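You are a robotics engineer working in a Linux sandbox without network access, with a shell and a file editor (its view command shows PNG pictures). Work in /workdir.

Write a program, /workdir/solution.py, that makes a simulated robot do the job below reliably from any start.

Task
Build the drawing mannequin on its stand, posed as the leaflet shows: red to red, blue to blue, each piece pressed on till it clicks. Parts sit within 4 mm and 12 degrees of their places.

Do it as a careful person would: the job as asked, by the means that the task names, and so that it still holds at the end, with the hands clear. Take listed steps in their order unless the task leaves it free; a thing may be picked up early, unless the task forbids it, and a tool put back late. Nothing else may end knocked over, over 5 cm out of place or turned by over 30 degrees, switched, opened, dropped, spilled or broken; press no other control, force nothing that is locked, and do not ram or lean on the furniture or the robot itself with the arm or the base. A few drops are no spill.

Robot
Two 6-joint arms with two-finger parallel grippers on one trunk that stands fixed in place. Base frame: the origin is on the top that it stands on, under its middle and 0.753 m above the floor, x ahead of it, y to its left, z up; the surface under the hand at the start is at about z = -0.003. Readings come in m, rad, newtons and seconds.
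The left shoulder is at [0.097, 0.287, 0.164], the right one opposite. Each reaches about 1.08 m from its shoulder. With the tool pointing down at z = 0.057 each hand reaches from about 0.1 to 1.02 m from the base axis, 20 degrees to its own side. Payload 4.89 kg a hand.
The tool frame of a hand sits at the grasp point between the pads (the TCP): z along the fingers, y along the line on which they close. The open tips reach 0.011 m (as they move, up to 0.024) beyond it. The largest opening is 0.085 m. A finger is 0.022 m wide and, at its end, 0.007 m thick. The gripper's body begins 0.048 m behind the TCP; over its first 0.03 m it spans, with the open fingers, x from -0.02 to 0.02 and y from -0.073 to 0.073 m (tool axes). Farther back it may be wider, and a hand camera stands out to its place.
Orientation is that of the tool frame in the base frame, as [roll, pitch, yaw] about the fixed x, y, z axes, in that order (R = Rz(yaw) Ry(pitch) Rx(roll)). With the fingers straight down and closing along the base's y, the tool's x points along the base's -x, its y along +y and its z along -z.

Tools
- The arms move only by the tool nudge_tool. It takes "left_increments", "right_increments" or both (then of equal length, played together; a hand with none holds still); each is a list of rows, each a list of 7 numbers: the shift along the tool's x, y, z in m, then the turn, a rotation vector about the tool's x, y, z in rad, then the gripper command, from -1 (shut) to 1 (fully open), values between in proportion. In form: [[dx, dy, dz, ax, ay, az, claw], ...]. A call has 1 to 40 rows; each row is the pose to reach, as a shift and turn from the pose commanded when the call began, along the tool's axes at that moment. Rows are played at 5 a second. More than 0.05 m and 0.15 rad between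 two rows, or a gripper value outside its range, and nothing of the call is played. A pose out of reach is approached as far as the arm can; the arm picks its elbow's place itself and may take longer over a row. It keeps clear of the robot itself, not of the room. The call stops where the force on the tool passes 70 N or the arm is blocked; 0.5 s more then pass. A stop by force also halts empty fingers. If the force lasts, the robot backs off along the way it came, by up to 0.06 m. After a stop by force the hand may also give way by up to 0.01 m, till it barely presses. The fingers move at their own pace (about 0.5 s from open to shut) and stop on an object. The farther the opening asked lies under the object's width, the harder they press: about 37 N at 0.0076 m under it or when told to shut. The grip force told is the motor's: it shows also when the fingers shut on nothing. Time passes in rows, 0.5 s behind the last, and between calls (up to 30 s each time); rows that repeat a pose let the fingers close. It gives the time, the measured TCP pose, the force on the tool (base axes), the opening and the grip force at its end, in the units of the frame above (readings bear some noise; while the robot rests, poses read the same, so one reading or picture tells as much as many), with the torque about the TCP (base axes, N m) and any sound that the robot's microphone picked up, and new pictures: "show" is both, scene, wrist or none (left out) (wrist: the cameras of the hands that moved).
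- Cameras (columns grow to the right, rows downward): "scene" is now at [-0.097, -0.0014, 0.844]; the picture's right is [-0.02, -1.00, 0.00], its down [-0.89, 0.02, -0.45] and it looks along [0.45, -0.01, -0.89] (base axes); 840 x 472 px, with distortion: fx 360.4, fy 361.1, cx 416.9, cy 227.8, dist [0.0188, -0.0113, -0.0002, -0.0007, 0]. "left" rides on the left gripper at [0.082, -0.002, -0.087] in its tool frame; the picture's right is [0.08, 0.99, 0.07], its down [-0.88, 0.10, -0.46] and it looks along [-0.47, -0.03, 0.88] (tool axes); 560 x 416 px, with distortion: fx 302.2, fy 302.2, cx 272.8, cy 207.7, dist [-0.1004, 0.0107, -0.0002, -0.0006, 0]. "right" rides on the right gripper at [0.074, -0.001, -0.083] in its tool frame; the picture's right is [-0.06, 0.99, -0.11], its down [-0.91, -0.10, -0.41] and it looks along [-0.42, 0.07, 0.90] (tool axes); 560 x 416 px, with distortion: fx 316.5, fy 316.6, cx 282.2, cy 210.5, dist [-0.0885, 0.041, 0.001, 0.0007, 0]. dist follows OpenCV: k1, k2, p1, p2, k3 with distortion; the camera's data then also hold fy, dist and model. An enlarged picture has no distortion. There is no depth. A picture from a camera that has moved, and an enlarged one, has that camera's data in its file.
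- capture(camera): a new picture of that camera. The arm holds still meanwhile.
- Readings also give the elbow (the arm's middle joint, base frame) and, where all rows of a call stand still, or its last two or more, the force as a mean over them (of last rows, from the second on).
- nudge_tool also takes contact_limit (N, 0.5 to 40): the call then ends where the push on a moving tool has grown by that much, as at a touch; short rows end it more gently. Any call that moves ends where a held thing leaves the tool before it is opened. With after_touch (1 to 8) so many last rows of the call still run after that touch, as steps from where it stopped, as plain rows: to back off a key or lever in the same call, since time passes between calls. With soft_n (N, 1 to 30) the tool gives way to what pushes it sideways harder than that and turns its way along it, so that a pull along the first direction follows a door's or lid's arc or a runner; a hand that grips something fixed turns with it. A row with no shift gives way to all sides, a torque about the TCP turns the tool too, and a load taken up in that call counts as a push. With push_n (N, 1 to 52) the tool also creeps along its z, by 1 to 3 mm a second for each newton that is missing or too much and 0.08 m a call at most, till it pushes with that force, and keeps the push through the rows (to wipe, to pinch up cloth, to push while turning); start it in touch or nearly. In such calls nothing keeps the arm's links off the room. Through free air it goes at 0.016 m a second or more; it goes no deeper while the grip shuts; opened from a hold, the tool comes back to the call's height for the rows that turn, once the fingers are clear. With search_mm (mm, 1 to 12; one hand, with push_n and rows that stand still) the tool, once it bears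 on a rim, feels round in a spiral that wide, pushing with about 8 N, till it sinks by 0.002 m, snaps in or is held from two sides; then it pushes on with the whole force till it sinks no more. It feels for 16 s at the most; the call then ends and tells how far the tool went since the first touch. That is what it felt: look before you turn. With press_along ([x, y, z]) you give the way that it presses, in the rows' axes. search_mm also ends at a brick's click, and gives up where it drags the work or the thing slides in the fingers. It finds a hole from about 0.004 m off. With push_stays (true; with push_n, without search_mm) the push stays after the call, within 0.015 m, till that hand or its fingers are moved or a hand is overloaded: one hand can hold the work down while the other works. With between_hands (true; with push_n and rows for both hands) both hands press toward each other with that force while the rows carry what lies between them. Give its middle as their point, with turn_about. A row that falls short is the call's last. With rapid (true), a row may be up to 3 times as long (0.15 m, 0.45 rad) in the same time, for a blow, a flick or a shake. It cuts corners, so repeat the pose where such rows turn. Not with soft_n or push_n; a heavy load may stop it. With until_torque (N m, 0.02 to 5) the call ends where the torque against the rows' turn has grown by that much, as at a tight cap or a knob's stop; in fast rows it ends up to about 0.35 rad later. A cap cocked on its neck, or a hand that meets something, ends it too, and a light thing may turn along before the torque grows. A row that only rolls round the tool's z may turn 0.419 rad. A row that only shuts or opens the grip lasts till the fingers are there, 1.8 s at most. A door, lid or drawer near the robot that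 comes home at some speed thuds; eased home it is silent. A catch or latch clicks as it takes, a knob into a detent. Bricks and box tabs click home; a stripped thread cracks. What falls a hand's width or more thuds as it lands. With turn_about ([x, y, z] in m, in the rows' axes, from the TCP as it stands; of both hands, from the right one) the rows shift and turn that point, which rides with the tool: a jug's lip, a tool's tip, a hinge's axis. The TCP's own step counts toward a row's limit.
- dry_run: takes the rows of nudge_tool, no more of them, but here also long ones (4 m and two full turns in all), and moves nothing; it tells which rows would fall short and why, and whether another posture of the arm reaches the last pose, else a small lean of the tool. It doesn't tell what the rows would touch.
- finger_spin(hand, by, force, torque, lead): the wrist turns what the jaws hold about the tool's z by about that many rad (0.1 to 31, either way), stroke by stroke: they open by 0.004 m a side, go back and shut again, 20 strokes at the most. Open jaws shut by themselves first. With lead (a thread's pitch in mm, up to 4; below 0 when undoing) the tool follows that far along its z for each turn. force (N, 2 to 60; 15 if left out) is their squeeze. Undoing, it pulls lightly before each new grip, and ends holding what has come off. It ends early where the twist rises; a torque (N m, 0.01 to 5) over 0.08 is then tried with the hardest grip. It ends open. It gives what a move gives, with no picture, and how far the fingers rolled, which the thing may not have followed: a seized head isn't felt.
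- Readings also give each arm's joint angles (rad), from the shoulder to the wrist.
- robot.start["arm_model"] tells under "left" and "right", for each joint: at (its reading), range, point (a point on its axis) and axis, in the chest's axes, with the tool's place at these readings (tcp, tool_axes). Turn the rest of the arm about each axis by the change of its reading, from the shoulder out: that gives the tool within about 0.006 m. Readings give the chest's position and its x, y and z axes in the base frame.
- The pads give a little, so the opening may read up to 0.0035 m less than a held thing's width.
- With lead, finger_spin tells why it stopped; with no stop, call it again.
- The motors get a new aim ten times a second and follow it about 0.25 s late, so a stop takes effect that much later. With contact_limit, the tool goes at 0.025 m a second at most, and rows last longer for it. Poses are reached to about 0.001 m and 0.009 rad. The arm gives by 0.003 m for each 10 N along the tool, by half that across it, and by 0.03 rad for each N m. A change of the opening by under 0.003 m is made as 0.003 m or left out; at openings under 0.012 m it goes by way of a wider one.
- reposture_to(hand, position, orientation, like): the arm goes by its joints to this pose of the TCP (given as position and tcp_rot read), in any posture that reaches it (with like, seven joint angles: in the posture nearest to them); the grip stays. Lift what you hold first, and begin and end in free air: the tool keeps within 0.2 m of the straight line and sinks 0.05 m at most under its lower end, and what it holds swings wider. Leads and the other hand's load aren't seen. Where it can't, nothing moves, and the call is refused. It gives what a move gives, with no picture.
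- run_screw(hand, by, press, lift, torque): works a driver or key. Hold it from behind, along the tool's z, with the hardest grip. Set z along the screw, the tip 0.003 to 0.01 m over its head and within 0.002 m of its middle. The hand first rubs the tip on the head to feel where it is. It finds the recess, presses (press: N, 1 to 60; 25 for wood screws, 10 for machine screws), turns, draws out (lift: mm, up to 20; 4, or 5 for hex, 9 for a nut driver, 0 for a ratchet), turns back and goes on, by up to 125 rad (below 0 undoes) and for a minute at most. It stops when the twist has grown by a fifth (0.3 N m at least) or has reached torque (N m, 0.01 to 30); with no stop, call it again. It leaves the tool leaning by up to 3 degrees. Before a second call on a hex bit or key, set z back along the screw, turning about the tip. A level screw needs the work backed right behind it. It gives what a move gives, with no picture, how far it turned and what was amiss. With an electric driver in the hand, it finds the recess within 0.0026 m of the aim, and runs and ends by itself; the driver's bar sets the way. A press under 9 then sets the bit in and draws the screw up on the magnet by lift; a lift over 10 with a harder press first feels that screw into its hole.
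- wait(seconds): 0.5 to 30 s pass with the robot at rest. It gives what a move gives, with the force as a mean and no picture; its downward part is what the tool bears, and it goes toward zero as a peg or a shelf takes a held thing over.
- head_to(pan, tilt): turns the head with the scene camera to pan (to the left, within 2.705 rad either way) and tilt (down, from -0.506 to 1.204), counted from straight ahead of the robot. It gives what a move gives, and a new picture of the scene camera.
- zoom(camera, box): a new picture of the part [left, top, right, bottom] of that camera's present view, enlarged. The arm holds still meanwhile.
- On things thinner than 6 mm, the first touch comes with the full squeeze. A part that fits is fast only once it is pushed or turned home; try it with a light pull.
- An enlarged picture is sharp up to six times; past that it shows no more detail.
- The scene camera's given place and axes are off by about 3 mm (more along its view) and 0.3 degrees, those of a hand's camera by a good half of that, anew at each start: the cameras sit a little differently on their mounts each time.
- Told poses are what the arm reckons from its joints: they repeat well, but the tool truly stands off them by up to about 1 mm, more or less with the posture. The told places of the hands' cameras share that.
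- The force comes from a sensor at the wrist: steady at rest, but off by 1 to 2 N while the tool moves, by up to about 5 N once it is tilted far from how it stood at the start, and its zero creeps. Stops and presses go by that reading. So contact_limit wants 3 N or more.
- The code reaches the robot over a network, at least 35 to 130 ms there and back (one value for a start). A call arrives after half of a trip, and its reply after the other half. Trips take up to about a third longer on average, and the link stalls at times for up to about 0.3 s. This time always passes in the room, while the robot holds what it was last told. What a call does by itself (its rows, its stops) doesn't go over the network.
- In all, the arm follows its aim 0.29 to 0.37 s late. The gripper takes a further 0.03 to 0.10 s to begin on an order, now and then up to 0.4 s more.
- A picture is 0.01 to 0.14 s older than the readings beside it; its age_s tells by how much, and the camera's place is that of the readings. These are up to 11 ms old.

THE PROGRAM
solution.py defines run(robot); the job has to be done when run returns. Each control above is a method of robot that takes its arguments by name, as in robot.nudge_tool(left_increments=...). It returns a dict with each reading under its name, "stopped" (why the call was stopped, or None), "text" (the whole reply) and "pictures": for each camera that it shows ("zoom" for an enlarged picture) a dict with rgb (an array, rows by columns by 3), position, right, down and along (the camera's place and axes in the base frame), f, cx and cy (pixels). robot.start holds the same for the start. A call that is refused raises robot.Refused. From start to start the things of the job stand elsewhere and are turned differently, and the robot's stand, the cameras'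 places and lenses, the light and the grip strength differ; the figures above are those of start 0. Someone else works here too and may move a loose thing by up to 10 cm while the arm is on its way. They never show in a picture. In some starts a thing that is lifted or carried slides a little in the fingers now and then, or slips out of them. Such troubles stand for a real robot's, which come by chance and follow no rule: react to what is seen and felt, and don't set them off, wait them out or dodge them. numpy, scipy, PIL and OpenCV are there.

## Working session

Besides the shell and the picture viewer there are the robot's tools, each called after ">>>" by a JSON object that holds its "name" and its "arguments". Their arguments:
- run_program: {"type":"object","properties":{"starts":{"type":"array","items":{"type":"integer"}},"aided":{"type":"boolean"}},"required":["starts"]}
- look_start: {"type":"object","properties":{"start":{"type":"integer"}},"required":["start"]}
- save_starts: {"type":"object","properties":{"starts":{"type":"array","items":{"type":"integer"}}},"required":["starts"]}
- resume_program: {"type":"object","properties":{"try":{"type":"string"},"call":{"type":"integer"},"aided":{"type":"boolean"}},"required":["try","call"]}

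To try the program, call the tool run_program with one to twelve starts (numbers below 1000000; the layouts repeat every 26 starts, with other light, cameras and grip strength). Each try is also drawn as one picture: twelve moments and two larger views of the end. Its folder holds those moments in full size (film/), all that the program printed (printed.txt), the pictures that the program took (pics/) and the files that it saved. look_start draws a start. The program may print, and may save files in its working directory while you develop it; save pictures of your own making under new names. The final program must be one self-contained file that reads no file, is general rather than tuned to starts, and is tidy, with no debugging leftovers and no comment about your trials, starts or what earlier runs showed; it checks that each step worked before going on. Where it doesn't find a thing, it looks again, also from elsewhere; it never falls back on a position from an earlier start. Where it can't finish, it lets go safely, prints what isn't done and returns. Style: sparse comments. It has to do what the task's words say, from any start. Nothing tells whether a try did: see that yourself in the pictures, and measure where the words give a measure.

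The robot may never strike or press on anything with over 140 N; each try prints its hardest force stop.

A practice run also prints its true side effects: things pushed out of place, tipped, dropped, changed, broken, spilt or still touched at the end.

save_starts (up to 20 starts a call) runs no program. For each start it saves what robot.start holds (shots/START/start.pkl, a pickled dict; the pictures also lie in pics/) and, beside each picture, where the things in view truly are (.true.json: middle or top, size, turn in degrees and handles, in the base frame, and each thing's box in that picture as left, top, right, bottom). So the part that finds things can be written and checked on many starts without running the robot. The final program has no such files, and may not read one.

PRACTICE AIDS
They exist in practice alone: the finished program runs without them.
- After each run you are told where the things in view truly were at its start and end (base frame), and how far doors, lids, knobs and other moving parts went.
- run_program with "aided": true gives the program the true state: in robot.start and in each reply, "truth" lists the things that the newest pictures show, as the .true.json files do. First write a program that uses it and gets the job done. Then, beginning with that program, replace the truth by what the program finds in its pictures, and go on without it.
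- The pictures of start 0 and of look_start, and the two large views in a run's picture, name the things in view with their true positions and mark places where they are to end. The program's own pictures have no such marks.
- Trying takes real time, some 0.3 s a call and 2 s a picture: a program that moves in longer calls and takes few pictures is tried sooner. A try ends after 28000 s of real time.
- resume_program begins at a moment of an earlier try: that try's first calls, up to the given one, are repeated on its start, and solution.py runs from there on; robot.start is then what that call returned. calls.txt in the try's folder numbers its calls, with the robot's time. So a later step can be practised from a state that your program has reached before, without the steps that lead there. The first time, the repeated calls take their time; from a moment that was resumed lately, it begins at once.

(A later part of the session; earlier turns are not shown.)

```bash
cd /workdir && cat src/70_job.py
```

```text
# ---------------------------------------------------------------- the job

HOVER = 0.013
GRIPPED_PUSH, HARDEST_PUSH = 13.0, 50.0
FIGURE_STIFFNESS = 9.0  # N m a radian


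class Job:
    def __init__(self, robot):
        self.room = Room()
        self.rig = Rig(robot, self.room)
        self.scout, self.planner = Scout(self.rig, self.room), Planner(self.rig, self.room)
        self.holder = self.hold = None
        self.tries = collections.Counter()

    # ---- holding

    def note_hold(self, part, hand, hold):
        """Notes which hand holds the part, if any, and the part's pose in that tool's frame."""
        if hand != self.holder:
            self.tries.clear()
        self.holder, self.hold = hand, hold
        self.rig.load = {name: np.zeros((0, 4)) for name in HANDS}
        if hand:
            part.pose, part.sure, part.perched = None, 0.0, False
            self.rig.load[hand] = np.c_[apply(hold, part.shape.balls[:, :3]), part.shape.balls[:, 3]]

    def held_pose(self):
        return self.rig.pose(self.holder) @ self.hold

    def held_guess(self, part, swing=0.0, slide=(0, 0, 0)):
        tool = self.rig.pose(self.holder)
        pads = apply(tool, (tip_reach(self.rig.opening(self.holder)) - 5 * MM) * Z)
        pose = turned(tool @ shifted(self.hold, slide), turn(swing * tool[:3, 1]), pads)
        guess = Guess(part.shape, pose, 3 * MM, 0.3, 0.3)
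        closing = np.outer(tool[:3, 1], tool[:3, 1])
        guess.belief += block_diag(closing / (1 * MM) ** 2, (np.eye(3) - closing) / 0.04 ** 2)
        return guess

    def check_hold(self, part, both=False):
        """Sees how the part sits in the fingers. Gives its pose as the last camera sees it, if it is made out."""
        rig, hand, best = self.rig, self.holder, (0, None, None)
        if rig.opening(hand) < 4 * MM:
            raise Trouble(f'the {part.name} is not in the hand')
        centre = apply(self.held_pose(), part.shape.centre)
        views = [rig.zoom(name, centre, part.shape.radius + 0.012) for name in (hand, OTHER[hand])[:1 + both]]
        changes = lattice(np.arange(-6, 7) / 4, (0, -6 * MM, 6 * MM), [0], (0, -6 * MM, 6 * MM))
        for k, (swing, *slide) in enumerate(changes[np.argsort(norm(changes * [1, 120, 0, 120]))]):
            guess = self.held_guess(part, swing, slide)
            shifts = fit([guess], views, 2.5 * MM, np.array([0.01, 0.7])[:len(views)] * MM)
            count = sum(len(edges.points) for edges in guess.edges)
            if count > 45 and guess.support > max(best[0] + 0.05, 0.65 if k else 0.5):
                best = guess.support, guess.pose, shifts[-1]
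            if best[0] > 0.75 - 0.01 * k or (k == 0 and count <= 45 and not both) or k > 40:
                break
        if best[0]:
            self.note_hold(part, hand, inverse(rig.pose(hand)) @ best[1])
            return shifted(best[1], best[2])
        if both:
            raise Trouble(f'the {part.name} cannot be made out in the fingers')

    def move(self, hand, goal, speed=0.1):
        stopped = self.rig.reach(hand, goal, speed)
        if stopped:
            raise Trouble(f'the {hand} arm {stopped}')

    def close_in(self, hand, tool):
        """Brings the open fingers round a part, and back if they meet something on the way."""
        rig, start = self.rig, self.rig.pose(hand)
        if rig.reach(hand, tool, 0.025, contact_limit=6):
            if apart(rig.pose(hand), tool)[0] > 2.5 * MM:
                rig.reach(hand, start)
                raise Trouble(f'the {hand} fingers met something')
            touch = rig.pose(hand)
            rig.reach(hand, backed(touch, 5 * MM))
            rig.reach(hand, backed(touch, 1.2 * MM))

    def grasp(self, part, hand, pose, tool, width):
        """Shuts a hand on a part that has this pose, with the tool's pose given in the part's frame."""
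        rig = self.rig
        self.close_in(hand, pose @ tool)
        hold = inverse(rig.pose(hand)) @ pose
        for opening in (width - 4 * MM, 0):
            rig.grip(hand, opening)
            if abs(rig.opening(hand) - width) > 3 * MM:
                self.let_go(hand, width)
                raise Trouble(f'the {hand} fingers missed the {part.name}')
        self.note_hold(part, hand, shifted(hold, -(hold @ tool)[1, 3] * Y))

    def withdraw(self, hand, way=None):
        tool = self.rig.pose(hand)
        self.move(hand, self.rig.first_free(hand, tool, -tool[:3, 2] if way is None else way, 0.04, True), 0.08)

    def let_go(self, hand, width=0.0):
        self.rig.grip(hand, max(self.rig.opening(hand), width) + RELEASE)
        self.withdraw(hand)

    # ---- picking up and putting down

    def pick(self, part):
        if part.sure < 0.7:
            self.tries['search'] += 1
            self.scout.search([part])
        if part.sure == 0:
            raise Trouble(f'the {part.name} is not to be found')
        plan = next(self.planner.plans(part, part.pose), None)
        views = self.scout.measure(part, plan.hand if plan else nearer_hand(part.centre))
        if (plan is None or plan.cost > part.laying_cost + 3.5) and self.tries[self.rake] < 5:
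            for rake in itertools.islice(self.planner.rakes(part), 0, 40, 4):
                with contextlib.suppress(NoWay):
                    return self.rake(part, *rake)
        self.take(part, views)
        self.withdraw(self.holder, Z)

    def rake(self, part, hand, tool, shift):
        """Shoves a part out of a cramped spot."""
        rig = self.rig
        rig.grip(hand, 0.0)
        rig.travel(hand, rig.first_free(hand, tool, -tool[:3, 2], 0.04), [tool, shifted(tool, shift)])
        self.tries[self.rake] += 1
        self.move(hand, backed(tool, 0.03))
        self.close_in(hand, tool)
        rig.reach(hand, shifted(rig.pose(hand), shift), 0.02, contact_limit=6)
        part.pose, part.sure = shifted(part.pose, (rig.pose(hand) - tool)[:3, 3] * [1, 1, 0]), 0.75
        self.withdraw(hand)

    def take(self, part, views):
        """Grips a part that has just been measured in these views."""
        rig = self.rig
        for plan in itertools.islice(self.planner.plans(part, part.pose), 10):
            rig.grip(plan.hand, plan.opening)
            with contextlib.suppress(NoWay):
                rig.travel(plan.hand, rig.first_free(plan.hand, plan.tool, -plan.tool[:3, 2], 0.04), [plan.tool])
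                break
        else:
            raise NoWay(f'the {part.name} cannot be gripped where it is')
        spin = inverse(part.pose) @ plan.pose
        rear = apply(inverse(plan.tool) @ part.pose, part.shape.points)[:, 2].min()
        self.move(plan.hand, backed(plan.tool, tip_reach(plan.opening) - rear + 0.01))
        self.scout.refine(part, views + [rig.zoom(plan.hand, part.centre, part.shape.radius + 0.01)])
        part.grasped.append(plan.number)
        self.grasp(part, plan.hand, part.pose @ spin, inverse(plan.pose) @ plan.tool, plan.width)

    def put_down(self, part):
        """Lays the part on a free spot of the board."""
        rig, hand = self.rig, self.holder
        for pose in self.planner.layings(part, hand, self.hold, *self.scout.free_spots(part.shape.radius)):
            tool = pose @ inverse(self.hold)
            with contextlib.suppress(NoWay):
                rig.travel(hand, rig.first_free(hand, tool, Z, 0.04), [tool])
                break
        else:
            raise NoWay(f'there is no spot for the {part.name}')
        rig.reach(hand, shifted(tool, -3 * MM * Z), 0.012, contact_limit=4)
        part.pose, part.sure = self.held_pose(), 0.75
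        part.laying_cost += 2
        self.note_hold(part, None, None)
        self.let_go(hand)

    # ---- from hand to hand

    def hand_over(self, part, tool, width):
        """Passes the part to the other hand, which takes it with the given grasp."""
        rig, giver, taker = self.rig, self.holder, OTHER[self.holder]
        relative = self.hold @ tool
        rig.grip(taker, width + 0.008)
        for meeting in itertools.islice(self.planner.meetings(giver, relative, width), 0, 24, 4):
            with contextlib.suppress(NoWay):
                rig.travel(giver, meeting)
                goal = meeting @ relative
                rig.travel(taker, rig.first_free(taker, goal, -goal[:3, 2], 0.04, True), alone=True)
                break
        else:
            raise NoWay('the hands cannot meet')
        rear = apply(inverse(tool), part.shape.points)[:, 2].min()
        for near in (False, True):
            pose = self.check_hold(part, both=True)
            if differ(pose @ tool, goal):
                return self.withdraw(taker)
            if not near:
                self.move(taker, backed(pose @ tool, tip_reach(width) - rear + 0.01))
        self.grasp(part, taker, pose, tool, width)
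        self.let_go(giver)

    # ---- setting on

    def sight(self, part, views):
        """Measures the held part and the pegs under it in views, the first from the holding hand.
        Gives the part's place as they show it."""
        room, hand = self.room, self.holder
        slack = np.r_[0.01 * MM, np.full(len(views) - 1, 0.7 * MM)]
        self.scout.follow_figure(views, slack, [(part.shape.lumps, self.held_pose())])
        bases = [base for base, _ in part.bases]
        held, below = self.held_guess(part), [Guess(base.shape, base.pose, 0.7 * MM, 0.01, 0.03) for base in bases]
        fit([held, *below], views, 1.2 * MM, slack, room.bodies(bases[0].centre, 0.1, bases))
        if min(guess.support for guess in (held, *below)) < 0.45:
            raise Trouble(f'the {part.name} and its peg are not seen as expected')
        self.note_hold(part, hand, inverse(self.rig.pose(hand)) @ held.pose)
        pegs = [apply(guess.pose, guess.shape.pegs[peg]) for guess, (_, peg) in zip(below, part.bases)]
        return frame(np.mean(pegs, 0), room.place(part)[:3, :3])

    def push(self, hand, free, limit, lowest):
        """Presses straight down by steps till a click is heard, the force has grown from its free reading by
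        the limit or the TCP is that low, and lets up again."""
        rig = self.rig
        start = rig.pose(hand)
        bias = rig.aim[hand] @ inverse(start)
        give = start[:3, :3] @ np.diag([0.17, 0.17, 0.33]) @ start[:3, :3].T * MM
        for _ in range(20):
            force = rig.force(hand) - free
            aslant = norm(force[:2]) > 8 + 0.2 * force[2]
            if rig.clicks > 0 or force[2] > limit or aslant or rig.pose(hand)[2, 3] < lowest:
                break
            rig.line(hand, shifted(rig.aim[hand], give @ (force * [0.4, 0.4, 0] - 6.5 * Z)), 0.01)
        rig.line(hand, bias @ rig.pose(hand), 0.02)

    def feel_for_peg(self, pose):
        """Lowers the held part at the pose, and if need be round it. Gives the free force reading once the
        socket has gone over the peg."""
        rig, hand = self.rig, self.holder
        # Far from the figure's axis a peg gives way, downward and outward.
        outward = (pose - self.room.stand.pose)[:3, 3] * [1, 1, 0]
        sag = outward @ outward / FIGURE_STIFFNESS
        home = shifted(pose @ inverse(self.hold), sag * unit(outward))

        def height():
            return rig.pose(hand)[2, 3] - home[2, 3] + sag * (rig.force(hand) - free)[2]

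        for aside in [0 * Z] + [0.9 * MM * heading(azimuth_of(outward) + 2 * by) for by in circle(5)]:
            self.move(hand, shifted(home, aside + 0.01 * Z), 0.03)
            free = rig.force(hand)
            rig.reach(hand, shifted(home, aside + 2.5 * sag * Z), 0.01, contact_limit=5)
            if height() > 3 * MM:
                self.push(hand, free, 3, home[2, 3] + 3 * MM)
            if rig.clicks > 0 or height() < 3.5 * MM:
                return free
            self.move(hand, shifted(rig.pose(hand), (2 * MM + 5 * sag) * Z), 0.03)

    def seat(self, part, pose):
        """Lines the held part up over its peg, sets it on, presses as hard as the grip allows and lets go."""
        rig, room, hand, observer = self.rig, self.room, self.holder, OTHER[self.holder]
        spin, tool = inverse(room.place(part)) @ pose, pose @ inverse(self.hold)
        poses = [shifted(tool, HOVER * Z), tool, shifted(tool, 0.06 * Z), backed(tool, 0.06)]
        base = part.bases[0][0]

        def watch(earlier):
            things = [(part.shape, shifted(pose, HOVER * Z)), (base.shape, base.pose)]
            self.scout.watch(observer, things, pose[:3, 3] + HOVER * Z, joint_angles(hand, poses)[0], earlier)

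        def view(name):
            return rig.zoom(name, (apply(self.held_pose(), part.shape.centre) + pose[:3, 3]) / 2, 0.055)

        rig.travel(hand, rig.first_free(hand, tool, Z, 0.035), poses)
        rig.grip(observer, FULL_OPENING)
        watch([])
        self.check_hold(part, both=True)
        place = self.sight(part, [view(hand), view(observer)]) @ spin
        if differ(place @ inverse(self.hold), tool):
            return
        for _ in range(2):
            self.move(hand, shifted(place @ inverse(self.hold), (HOVER + 6 * MM) * Z), 0.06)
            views = [view(hand), view(observer)]
            with contextlib.suppress(NoWay):
                watch(views[1:])
            place = self.sight(part, views + [view(observer)]) @ spin
            free = self.feel_for_peg(place)
            if free is not None:
                break
        else:
            self.withdraw(hand, Z)
            raise Trouble(f'the {part.name} does not go onto its peg')
        if part.kind != 'forearm':
            self.push(hand, free, GRIPPED_PUSH, (place @ inverse(self.hold))[2, 3] - 1 * MM)
        self.note_hold(part, None, None)
        part.pose, part.perched = room.place(part), True
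        self.let_go(hand)

    # ---- pressing home

    def approach(self, part, choose, opening):
        """Takes the hand that suits best to the outset of a move onto the tool pose that is chosen for it."""
        rig = self.rig
        options = [(*choose(part, hand), hand) for hand in HANDS]
        for cost, tool, hand in sorted(options, key=lambda item: item[0] + 4 * norm(rig.pose(item[2])[:3, 3] - part.centre)):
            if np.isfinite(cost):
                with contextlib.suppress(NoWay):
                    rig.grip(hand, min(opening, rig.asked[hand]))
                    rig.travel(hand, rig.first_free(hand, tool, -tool[:3, 2], 0.04), [tool])
                    rig.grip(hand, opening)
                    return hand, tool
        raise NoWay(f'no hand gets at the {part.name}')

    def press(self, part):
        """Presses a part down its peg with the shut finger tips."""
        hand, tool = self.approach(part, self.planner.pressing, 0.0)
        self.move(hand, shifted(tool, 8 * MM * Z))
        free = self.rig.force(hand)
        self.rig.reach(hand, tool, 0.01, contact_limit=5)
        self.push(hand, free, HARDEST_PUSH, tool[2, 3] - 7 * MM)
        self.withdraw(hand)

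    def squeeze(self, part):
        """Squeezes a forearm and its elbow together, which puts no load on the figure."""
        hand, tool = self.approach(part, self.planner.squeezing, FULL_OPENING)
        self.close_in(hand, tool)
        for opening in (0.075, 0.066, 0):
            if self.rig.clicks <= 0:
                self.rig.grip(hand, opening * self.room.scale)
        self.let_go(hand, FULL_OPENING)

    def fasten(self, part):
        """Takes a part that was left on its peg a step nearer to being fast."""
        rig, room = self.rig, self.room
        self.tries['fasten'] += 1
        views = self.scout.inspect(part)
        stray = room.twist(part) * norm(part.shape.points[:, :2]).max()
        askew = stray > (1.6 + 0.5 * len(part.grasped)) * MM or part.pose[2, 2] < np.cos(0.17)
        if rig.clicks > 0:
            room.fix(part)
        elif not views:
            part.pose, part.sure, part.perched = None, 0.0, False
            raise Trouble(f'the {part.name} is not on its peg')
        elif askew or self.tries['fasten'] > 2:
            pose = part.pose
            self.take(part, views)
            hand, start = self.holder, rig.pose(self.holder)
            if rig.reach(hand, shifted(start, 8 * MM * Z), 0.004, contact_limit=4.5) and rig.opening(hand) > 4 * MM:
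                self.move(hand, start, 0.01)
                self.note_hold(part, None, None)
                part.pose, part.perched, rig.clicks = pose, True, int(not askew)
                return self.let_go(hand)
            self.withdraw(hand, Z)
        elif part.kind == 'forearm':
            self.squeeze(part)
        else:
            self.press(part)

    # ---- the whole

    def bring(self, part):
        """Takes the held part a step nearer to its place, by the cheapest means that has not failed too often."""
        hand, planner, tries = self.holder, self.planner, self.tries
        self.check_hold(part)
        cost, pose = planner.seating_as_held(part, hand, self.hold)
        options = [(cost - 0.7, self.seat, [pose]), (part.laying_cost + 1.5, self.put_down, [])]
        takers = planner.takers(part, OTHER[hand])
        if takers:
            costs = planner.handovers(part, inverse(self.hold), self.rig.opening(hand), takers)
            costs += tries[self.hand_over] * self.rig.random.random(len(costs))
            widths = planner.grasps(part).widths[takers[1]]
            options += [(costs[k], self.hand_over, [takers[0][k], widths[k]]) for k in np.argsort(costs)[:8]]
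        for cost, means, details in sorted(options, key=lambda option: option[0] + 1.2 * max(tries[option[1]] - 1, 0)):
            if np.isfinite(cost):
                tries[means] += 1
                with contextlib.suppress(NoWay):
                    return means(part, *details)
                tries[means] -= 1
        raise NoWay(f'the {part.name} can be taken nowhere')

    def recover(self, part):
        """Takes stock after a step has failed, and frees the hands."""
        rig, room = self.rig, self.room
        rig.settle()
        if self.holder:
            hand, off = self.holder, (self.held_pose() - room.place(part))[:3, 3]
            near = norm(off) < 0.02
            if rig.opening(hand) < 4 * MM or (near and rig.clicks > 0):
                self.note_hold(part, None, None)
                if norm(off[:2]) < 0.02:
                    part.pose, part.perched = room.place(part), True
                if near:
                    self.let_go(hand)
        for hand in sorted(HANDS, key=lambda name: name == self.holder):
            if rig.clearance(hand, rig.joints(hand))[0] < 0:
                self.withdraw(hand, Z if hand == self.holder else None)

    def give_up(self, part):
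        """Lays a held part down, on the board if that can be done, else straight below the hand."""
        with contextlib.suppress(Trouble):
            self.put_down(part)
        if self.holder:
            hand, drop = self.holder, self.held_pose()[2, 3] - self.room.table
            self.rig.reach(hand, shifted(self.rig.pose(hand), -drop * Z), 0.025, contact_limit=4)
            self.note_hold(part, None, None)
            self.let_go(hand)

    def fit_on(self, part):
        self.rig.clicks, self.rig.barred, unseen = 0, [], 0
        for _ in range(30):
            try:
                if not self.room.stand.sure:
                    self.scout.find_figure()
                (self.bring if self.holder else self.fasten if part.perched else self.pick)(part)
            except Trouble as trouble:
                print(f'Trying again: {trouble}.')
                with contextlib.suppress(Trouble):
                    self.recover(part)
                    if isinstance(trouble, NoWay):
                        self.scout.clear_view(self.room.stand.centre)
                    if isinstance(trouble, Blocked):
                        self.scout.look_over()
            if part.built:
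                return
            unseen = 0 if self.room.stand.sure else unseen + 1
            if unseen > 3 or self.tries['search'] > 7:
                break
        if self.holder:
            self.give_up(part)
        raise Trouble('the figure is no longer seen as it was built, so pieces may have come off' if unseen
                      else f'the {part.name} could not be fitted')

    def build(self):
        self.scout.set_up()
        try:
            for part in self.room.parts:
                if not part.built:
                    self.fit_on(part)
            return self.scout.faults()
        finally:
            self.scout.clear_view(self.room.stand.centre)


def run(robot):
    job = Job(robot)
    try:
        faults = job.build()
    except Trouble as trouble:
        faults = [str(trouble), 'still to be pressed on: ' + ', '.join(part.name for part in job.room.parts if not part.built)]
    print(f'Not done: {"; ".join(faults)}.' if faults else 'The mannequin is built; every piece clicked and sits in its place.')
```

```bash
cd /workdir && cat src/45_find.py
```

```text
# ---------------------------------------------------------------- finding things in pictures

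TONES = ('none', 'wood', 'red', 'blue', 'metal')
SURE = 0.84
BOARD_SIZE = np.array([0.79, 0.306, 0.008])
LEAFLET = np.array([(x, y, z) for x in (-0.23, 0.23) for y, z in ((-0.004, 0), (0.15, 0.285), (0.21, 0.285), (0.21, 0))])


def fill(image, polygons, value):
    cv2.fillPoly(image, list(np.round(np.clip(polygons, -5e3, 5e3) * 16).astype(np.int32)), value, shift=4)


def fill_hull(image, pixels, value):
    fill(image, cv2.convexHull(pixels.astype(np.float32))[None, :, 0], value)


def disc(width):
    return cv2.getStructuringElement(cv2.MORPH_ELLIPSE, (int(width) | 1,) * 2)


def drawn(shape, pose, view):
    """The tones that a shape would show in a view."""
    image = np.zeros(view.size[::-1], np.uint8)
    eye = apply(inverse(pose), view.eye)
    for lump in sorted(shape.lumps, key=lambda lump: -norm(lump.centre - eye)):
        fill_hull(image, view.project(apply(pose, lump.points)), TONES.index(lump.colour))
        for polygons, tone in shape.paint if lump is shape.lumps[0] else ():
            normals = np.cross(polygons[:, 1] - polygons[:, 0], polygons[:, 3] - polygons[:, 0])
            facing = ((eye - polygons[:, 0]) * normals).sum(1) > 0
            fill(image, view.project(apply(pose, polygons[facing])), TONES.index(tone))
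    return image


def open_mask(view, bodies=()):
    """Where neither the robot nor one of the bodies fills the view."""
    image, back = np.ones(view.size[::-1], np.uint8), inverse(view.pose)
    clouds = [apply(pose, lump.points) for lumps, pose in (*view.hands, *bodies) for lump in lumps]
    for *centre, radius in view.arms:
        ring = lathe([(0, 0.92 * radius)], sides=16)[0] @ turn_onto(Z, unit(centre - view.eye)).T
        clouds.append(centre + ring)
    for cloud in clouds:
        depths = apply(back, cloud)[:, 2] - 0.02
        front, behind = depths > 0, depths <= 0
        if front.any():
            share = (depths[front, None] / (depths[front, None] - depths[behind]))[..., None]
            cuts = cloud[front, None] + share * (cloud[behind] - cloud[front, None])
            fill_hull(image, view.project(np.r_[cloud[front], cuts.reshape(-1, 3)]), 0)
    return image


def margins(view, mask, points):
    """How far inside a view's mask the points lie, in metres."""
    clear = cv2.distanceTransform(np.pad(mask[1:-1, 1:-1], 1), cv2.DIST_L2, 3)
    return sample(clear, view.project(points)[None])[0] * norm(points - view.eye) / view.focal[0]


class Map:
    """Pictures laid out on a level, as seen from above; earlier ones fill in what the robot hides in later ones."""

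    def __init__(self, views, height, cell=0.003):
        xs, ys = np.arange(-0.15, 0.95, cell), np.arange(-0.95, 0.95, cell)
        self.cell, self.points = cell, lattice(xs, ys, [height]).reshape(len(xs), len(ys), 3)
        self.open, rgb = np.zeros((len(xs), len(ys)), bool), np.zeros(self.points.shape, np.float32)
        for view in views:
            pixels = view.project(self.points)
            shown = (sample(open_mask(view), pixels) > 0) & view.shows(pixels, 2)
            taken = ~self.open | (cv2.erode(shown.astype(np.uint8), disc(15)) > 0)
            rgb[taken] = sample(view.rgb.astype(np.float32), pixels)[taken]
            self.open |= shown
        self.logs = np.moveaxis(np.log(rgb + 8), -1, 0)

    def best_outline(self, feature, strength, line, spins, allowed=True):
        """The pose at which a line of corners best has the feature rising to its left."""
        soft = cv2.GaussianBlur(feature, (0, 0), 1.2)
        slopes = np.stack(np.gradient(soft), -1)
        slopes *= (cv2.erode(self.open.astype(np.uint8), np.ones((5, 5))) / np.hypot(norm(slopes), strength))[..., None]
        line = np.c_[line, np.zeros(len(line))]
        points = np.concatenate([np.linspace(a, b, int(norm(b - a) / self.cell)) for a, b in zip(line, line[1:])])
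        normals, half = np.cross(Z, unit(np.gradient(points, axis=0))), int(norm(points).max() / self.cell) + 1
        best = -np.inf, None
        for axes in (turn(spin * Z) for spin in spins):
            kernel = np.zeros((2 * half + 1, 2 * half + 1, 2), np.float32)
            kernel[tuple(np.round(points @ axes[:2].T / self.cell + half).astype(int).T)] = normals @ axes[:2].T
            scores = sum(cv2.filter2D(slopes[..., k], -1, kernel[..., k], borderType=cv2.BORDER_CONSTANT)
                         for k in (0, 1)) * allowed / len(points)
            if scores.max() > best[0]:
                best = scores.max(), frame(self.points.reshape(-1, 3)[scores.argmax()], axes)
        return best[1]


def find_pads(view):
    """The rough pose of the bare stand, from its red and its blue pad."""
    top = Map([view], 0.023, 0.002)
    red, green, blue = top.logs
    middles = []
    for tint in (red - green, blue - red):
        tint = tint - np.median(tint[top.open])
        strong = cv2.morphologyEx(np.where(top.open, tint, 0), cv2.MORPH_OPEN, np.ones((5, 5)))
        _, _, boxes, cells = cv2.connectedComponentsWithStats((strong > 0.75).astype(np.uint8))
        areas = boxes[:, 4] * (top.cell / MM) ** 2
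        middles.append([(top.points[0, 0] + top.cell * np.r_[cell[::-1], 0], area) for cell, area in zip(cells, areas)])
    pairs = [(abs(np.log(a / 1000)) + abs(np.log(b / 1000)), (left + right) / 2, azimuth_of(right - left))
             for (left, a), (right, b) in itertools.product(*middles)
             if 0.022 < norm(right - left) < 0.045 and left[0] < 0.58]
    if not pairs:
        return None
    _, middle, spin = min(pairs, key=lambda pair: pair[0])
    return spun(frame(middle), spin) @ frame(0.011 * Y)


def rectangle(half):
    return np.multiply([(1, 1), (-1, 1), (-1, -1), (1, -1), (1, 1)], half)


def find_furniture(views, room):
    """Finds the board under the stand, the leaflet behind it and the walls at the table's edges."""
    level = apply(room.stand.pose, room.stand.shape.points)[:, 2].min()
    room.table, room.board_half = level - BOARD_SIZE[2] * room.scale, BOARD_SIZE[:2] * room.scale / 2
    top, table = Map(views, level), Map(views, room.table)
    spin = -np.pi / 2
    for spread in (0.6, 0.025):
        room.board = top.best_outline(top.logs[2] - top.logs[0], 0.02, rectangle(room.board_half),
                                      spin + np.arange(-spread, spread, 0.004 + spread / 30),
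                                      norm(top.points - room.stand.centre) < 0.16)
        spin = azimuth_of(room.board[:3, 0])
    along, behind, _ = np.moveaxis(apply(inverse(room.board), table.points), -1, 0)
    leaflet = table.best_outline(table.logs.mean(0), 0.08, [(-0.24, 0.14), (-0.21, 0), (0.21, 0), (0.24, 0.14)],
                                 spin + np.arange(-0.2, 0.2, 0.02), (np.abs(along) < 0.4) & (behind > 0.1))
    leaflet = table.best_outline(table.logs.mean(0), 0.25, [(-0.21, 0), (0.21, 0)],
                                 azimuth_of(leaflet[:3, 0]) + np.arange(-0.05, 0.05, 0.005),
                                 norm(table.points - leaflet[:3, 3]) < 0.008)
    room.leaflet = Lump(apply(leaflet, LEAFLET))
    middle = table.best_outline(table.logs[2] - 1.2 * table.logs[0], 0.02, rectangle(TABLE_HALF),
                                spin + np.arange(-0.1, 0.1, 0.01), np.hypot(along, behind) < 0.11)
    ways = middle[:3, 0], -middle[:3, 1]
    room.walls = np.array([(*way, half - way @ middle[:3, 3]) for way, half in zip(ways, TABLE_HALF)])


def colour_cast(view, room):
    """By how much red exceeds blue on the table's shaded parts in a view, judged by the board."""
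    spots = apply(room.board, lattice(*(np.linspace(-0.9, 0.9, 40) * half for half in room.board_half), [0]))
    pixels = view.project(spots)
    columns, rows = pixels[view.shows(pixels)].astype(int).T
    keep = open_mask(view, room.bodies(room.board[:3, 3], 1))[rows, columns] > 0
    if keep.sum() < 20:
        return view.cast
    return 20 + 0.5 * float(np.median(view.smooth()[rows[keep], columns[keep]] @ [1, 0, -1]))


def fade_figure(view, room, mask):
    """Takes the dark stand and what is built on it out of a view's tints, so that a loose part shows before them."""
    tones, rgb = drawn(room.stand.shape, room.stand.pose, view), view.smooth()
    rim = disc(4 * MM * view.pixels_per_metre(room.stand.centre))
    areas = tones > 0, tones == TONES.index('red'), tones == TONES.index('blue'), open_mask(view, room.limbs()) < mask
    cover, red_pad, blue_pad, faded = (cv2.dilate(area.astype(np.uint8), rim) for area in areas)
    bare = (tones == TONES.index('wood')) & (mask > faded)
    if bare.sum() > 100:
        glow, (_, red, blue) = rgb @ [1, 1, -1], view.tints(rgb)
        light = ramp(glow / np.percentile(glow[bare], 70), 1.25, 1.45) * (1 - red)
        red *= ramp(rgb @ [1, -2, 1] / (rgb[..., 0] + 15), 0.34, 0.44)
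        faded = np.maximum(faded, cover * (1 - np.max([light, red * (1 - red_pad), blue * (1 - blue_pad)], 0)))
    view.faded = view.tint_map * faded[..., None].astype(np.float32)
    view.tint_map -= view.faded


def resting_ups(kind, by_chance=False):
    """Which of a part's directions may point up as it lies on the table."""
    sides = {'foot': [(1, -0.03, 0), (-1, -0.03, 0), (0, 0.4, -0.9)], 'stand': []}
    slopes = {'arm': (-0.05, -0.6), 'hip': (0, -1), 'chest': (0.14,), 'waist': (0, -1)}.get(kind, (0.05,))
    ups = sides.get(kind, [(0, side, slope) for slope in slopes for side in (1, -1)[:1 + (kind in ('arm', 'hip', 'chest'))]])
    return unit(ups + [(0, 0, 1)] * (by_chance or kind not in ('shin', 'thigh', 'forearm')))


class Patch:
    """The tints of a small part of a view, to hold drawings of parts against."""

    def __init__(self, view, point, radius, cell, mask=None):
        scale, middle = view.pixels_per_metre(point), view.project(point)
        low, factor = middle - radius * scale, 1 / (cell * scale)
        self.view, self.cell = view.cut(low, middle + radius * scale, factor), cell
        mask = np.ones(view.size[::-1], np.float32) if mask is None else mask.astype(np.float32)
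        size, warp = tuple(self.view.size.tolist()), np.c_[3 * factor * np.eye(2), 1 - 3 * factor * low]
        self.tints, clear, self.open = (
            cv2.resize(cv2.warpAffine(image, warp, (3 * size[0], 3 * size[1])), size, interpolation=cv2.INTER_AREA)
            for image in (view.tint_map + view.faded * np.float32([0.45, 0.85, 0.85]), view.tint_map, mask))
        self.tints, clear = self.tints * self.open[..., None], clear * self.open[..., None]
        self.demands = np.dstack([self.open, clear.sum(-1), self.tints[..., 1:].sum(-1), 1 - self.open])
        self.ring = disc(2 * round(3 * MM / cell))

    def match(self, shape, pose, slide=True):
        """How well a shape explains the tints, from 0 to 1, and its pose; it may slide on its level."""
        fine = copy.copy(self.view)
        fine.size, fine.focal, fine.centre = 2 * fine.size, 2 * fine.focal, 2 * fine.centre
        tones = drawn(shape, pose, fine)[::2, ::2]
        grown = cv2.dilate((tones > 0).astype(np.uint8), self.ring)
        left, top, width, height = cv2.boundingRect(grown)
        if not width:
            return 0.0, pose
        box = np.s_[top:top + height, left:left + width]
        tones = np.where((grown > 0) & (tones == 0), 5, tones)[box]
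        rewards = np.float32([(0, 0, 0), (1, 0.3, 0), (0.5, 2, 0), (0.3, 0, 2), (0, 0, 0), (0, 0, 0)])[tones]
        demands = np.float32([(0, 0, 0, 0), (1, 0, 1, 0.4), (2, 0, 0, 0.8), (2, 0, 0, 0.8), (0, 0.3, 0, 0.2),
                              (0.001, 1, 0, 0.6)])[tones]
        if not slide:
            return (self.tints[box] * rewards).sum() / (self.demands[box] * demands).sum(), pose
        scores = cv2.matchTemplate(self.tints, rewards, cv2.TM_CCORR)
        scores /= cv2.matchTemplate(self.demands, demands, cv2.TM_CCORR) + 0.01
        _, score, _, corner = cv2.minMaxLoc(scores)
        centre = apply(pose, shape.centre)
        moved = self.view.on_level(self.view.project(centre) + corner - (left, top), centre[2])
        return score, shifted(pose, moved - centre)

    def tilt(self, shape, pose):
        """The pose, tilted step by step for as long as that makes the shape explain the tints better."""
        best = self.match(shape, pose)
        for step in (0.4, 0.3, 0.2, 0.15, 0.1):
            for axis in (X, -X, Y, -Y, Z / 3, -Z / 3):
                trial = self.match(shape, turned(best[1], turn(step * axis), apply(best[1], shape.centre)))
                best = max(best, trial, key=lambda item: item[0])
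        return best[1]


def likeness(guess, view, mask=None):
    """How sure it is, from 0 to 1, that a view shows the guess."""
    patch = Patch(view, guess.centre, 1.3 * guess.shape.radius + 5 * MM, 0.6 * guess.shape.spacing, mask)
    return (2 * patch.match(guess.shape, guess.pose, slide=False)[0] + guess.support) / 3


def grounds(view, pixel, part, room):
    """What a part at a spot of a view may lie on: groups of (level, slope), the figure's top among them."""
    levels, edges = set(), []
    for off, low, high, slope in ((room.off_stand, room.board[2, 3], room.stand.pose[2, 3], 0.7),
                                  (room.off_board, room.table, room.board[2, 3], 0.33)):
        foot = view.on_level(pixel, high + 0.008)
        levels.add(round(foot[2] - room.heights(foot), 4))
        if abs(off(foot)) < 0.025:
            outward = unit(off(foot + MM * np.eye(3)) - off(foot))
            edges.append(((low + high) / 2, turn(slope * np.cross(Z, outward))))
    yield edges + [(level, np.eye(3)) for level in levels]
    if part.sure < 0.8 and all(base.built for base, _ in part.bases):
        peg = room.place(part)[:3, 3]
        if norm(np.cross(view.rays(pixel), peg - view.eye)) < 0.04:
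            yield [(peg[2] + 3 * MM, turn(0.4 * way)) for way in (X, -X, Y, -Y, Z)]


def explanations(view, mask, pixel, reach, parts, room):
    """The parts that may lie at a spot of a view, as (likeness, part, pose)."""
    rough = []
    for part, group in ((part, group) for part in parts for group in grounds(view, pixel, part, room)):
        shape, foot, tried = part.shape, view.on_level(pixel, group[-1][0] + 0.008), []
        patch = Patch(view, foot, max(1.2 * shape.radius, reach) + 0.008, 1.3 * shape.spacing, mask)
        for up, (level, slope) in itertools.product(resting_ups(part.kind, by_chance=True), group):
            centre = view.on_level(pixel, level + ((shape.centre - shape.points) @ up).max())
            for spin in circle(1 if shape.round and up[2] == 1 else 24):
                axes = slope @ turn(spin * Z) @ turn_onto(up, Z)
                tried.append((*patch.match(shape, frame(centre - axes @ shape.centre, axes)), part, patch))
        tried.sort(key=lambda item: -item[0])
        rough += tried[:1] + [item for item in tried if apart(item[1], tried[0][1])[1] > 0.7][:1]
    rough.sort(key=lambda item: -item[0])

    def fitted(part, pose, rise):
        guess = Guess(part.shape, pose, np.array([4 * MM, 4 * MM, rise]))
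        fit([guess], [view], 2 * MM, 0.01 * MM, room.limbs())
        return likeness(guess, view, mask), part, guess.pose

    rough = [item for item in rough[:6] if item[0] > max(0.42, rough[0][0] - 0.2)]
    found = [fitted(part, pose, 1.5 * MM) for _, pose, part, _ in rough]
    if all(score < SURE for score, _, _ in found):
        found += [fitted(part, patch.tilt(part.shape, pose), 6 * MM) for _, pose, part, patch in rough[:2]]
    return found


def blobs(view, mask, room, thinnest):
    """Patches of wood and paint on the table: middle pixel, place, reach and the areas (mm2) of their tints."""
    tints = view.tint_map * mask[..., None]
    scale = view.pixels_per_metre(view.on_level(view.size / 2, room.table))
    tinted = (tints.sum(-1) > 0.5).astype(np.uint8)
    for step, size in ((cv2.MORPH_CLOSE, thinnest / 2), (cv2.MORPH_OPEN, thinnest)):
        tinted = cv2.morphologyEx(tinted, step, disc(size * scale))
    count, labels, boxes, middles = cv2.connectedComponentsWithStats(tinted)
    sums = np.stack([np.bincount(labels.ravel(), tints[..., k].ravel(), count) for k in range(3)], 1)
    for box, middle, areas in zip(boxes[1:], middles[1:], sums[1:]):
        place = view.on_level(middle, room.board[2, 3] + 3 * MM)
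        scale = view.pixels_per_metre(place)
        if room.on_table(place):
            yield middle, place, box[2:4].max() / scale / 2, areas / (scale * MM) ** 2


def refind(shape, pose, view, mask=None, others=(), shift=(4 * MM, 4 * MM, 1.5 * MM), tilt=0.2):
    """A guess fitted to a view, for a shape that lies within about a centimetre of the pose."""
    patch = Patch(view, apply(pose, shape.centre), 1.2 * shape.radius + 0.012, 1.0 * shape.spacing, mask)
    guess = Guess(shape, patch.match(shape, pose)[1], shift, tilt)
    fit([guess], [view], 2 * shape.spacing, 0.01 * MM, others)
    return guess


def is_missing(part, view, mask, rest):
    """Whether a view shows a part's supposed place, but little there that is not yet accounted for."""
    cover = drawn(part.shape, part.pose, view) > 0
    return (view.shows(view.project(part.centre)) and cover.any() and mask[cover].mean() > 0.8
            and (view.tint_map.sum(-1) * rest)[cover].mean() < 0.2)


def sightings(view, mask, parts, room):
    """Which of the parts a view shows, as (likeness, part, pose), and the mask without them."""
    found, parts, mask = [], list(parts), mask.copy()

    def accept(options, least):
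        count = len(found)
        for score, part, pose in sorted(options, key=lambda item: -item[0] - 2 * item[1].shape.radius):
            cover = drawn(part.shape, pose, view) > 0
            if score > least and part in parts and cover.any() and mask[cover].mean() > 0.5:
                found.append((score, part, pose))
                parts.remove(part)
                mask[cv2.dilate(cover.astype(np.uint8), disc(7)) > 0] = 0
        return len(found) > count

    expected = []
    for part in parts:
        if part.pose is not None and view.shows(view.project(part.centre)):
            guess = refind(part.shape, part.pose, view, mask, room.limbs())
            expected.append((likeness(guess, view, mask), part, guess.pose))
    accept(expected, SURE)
    for _ in range(3):
        options = list(expected)
        for pixel, place, reach, (wood, red, blue) in blobs(view, mask, room, 6 * MM):
            paint = {'red': red, 'blue': blue, None: np.inf}
            by_figure = min(room.off_stand(view.on_level(pixel, part.centre[2])) for part in room.parts if part.built) < 0.02
            likely = [part for part in parts if (part.sure < 0.8 and by_figure)
                      or (paint[part.colour] > 8 and wood + red + blue > 0.4 * (part.shape.radius / MM) ** 2)]
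            if wood > 70 and reach < 0.09 and likely and view.shows(pixel, 0.018 * view.pixels_per_metre(place)):
                options += explanations(view, mask, pixel, reach, likely, room)
        if not accept(options, 0.62):
            break
    return found, mask
```

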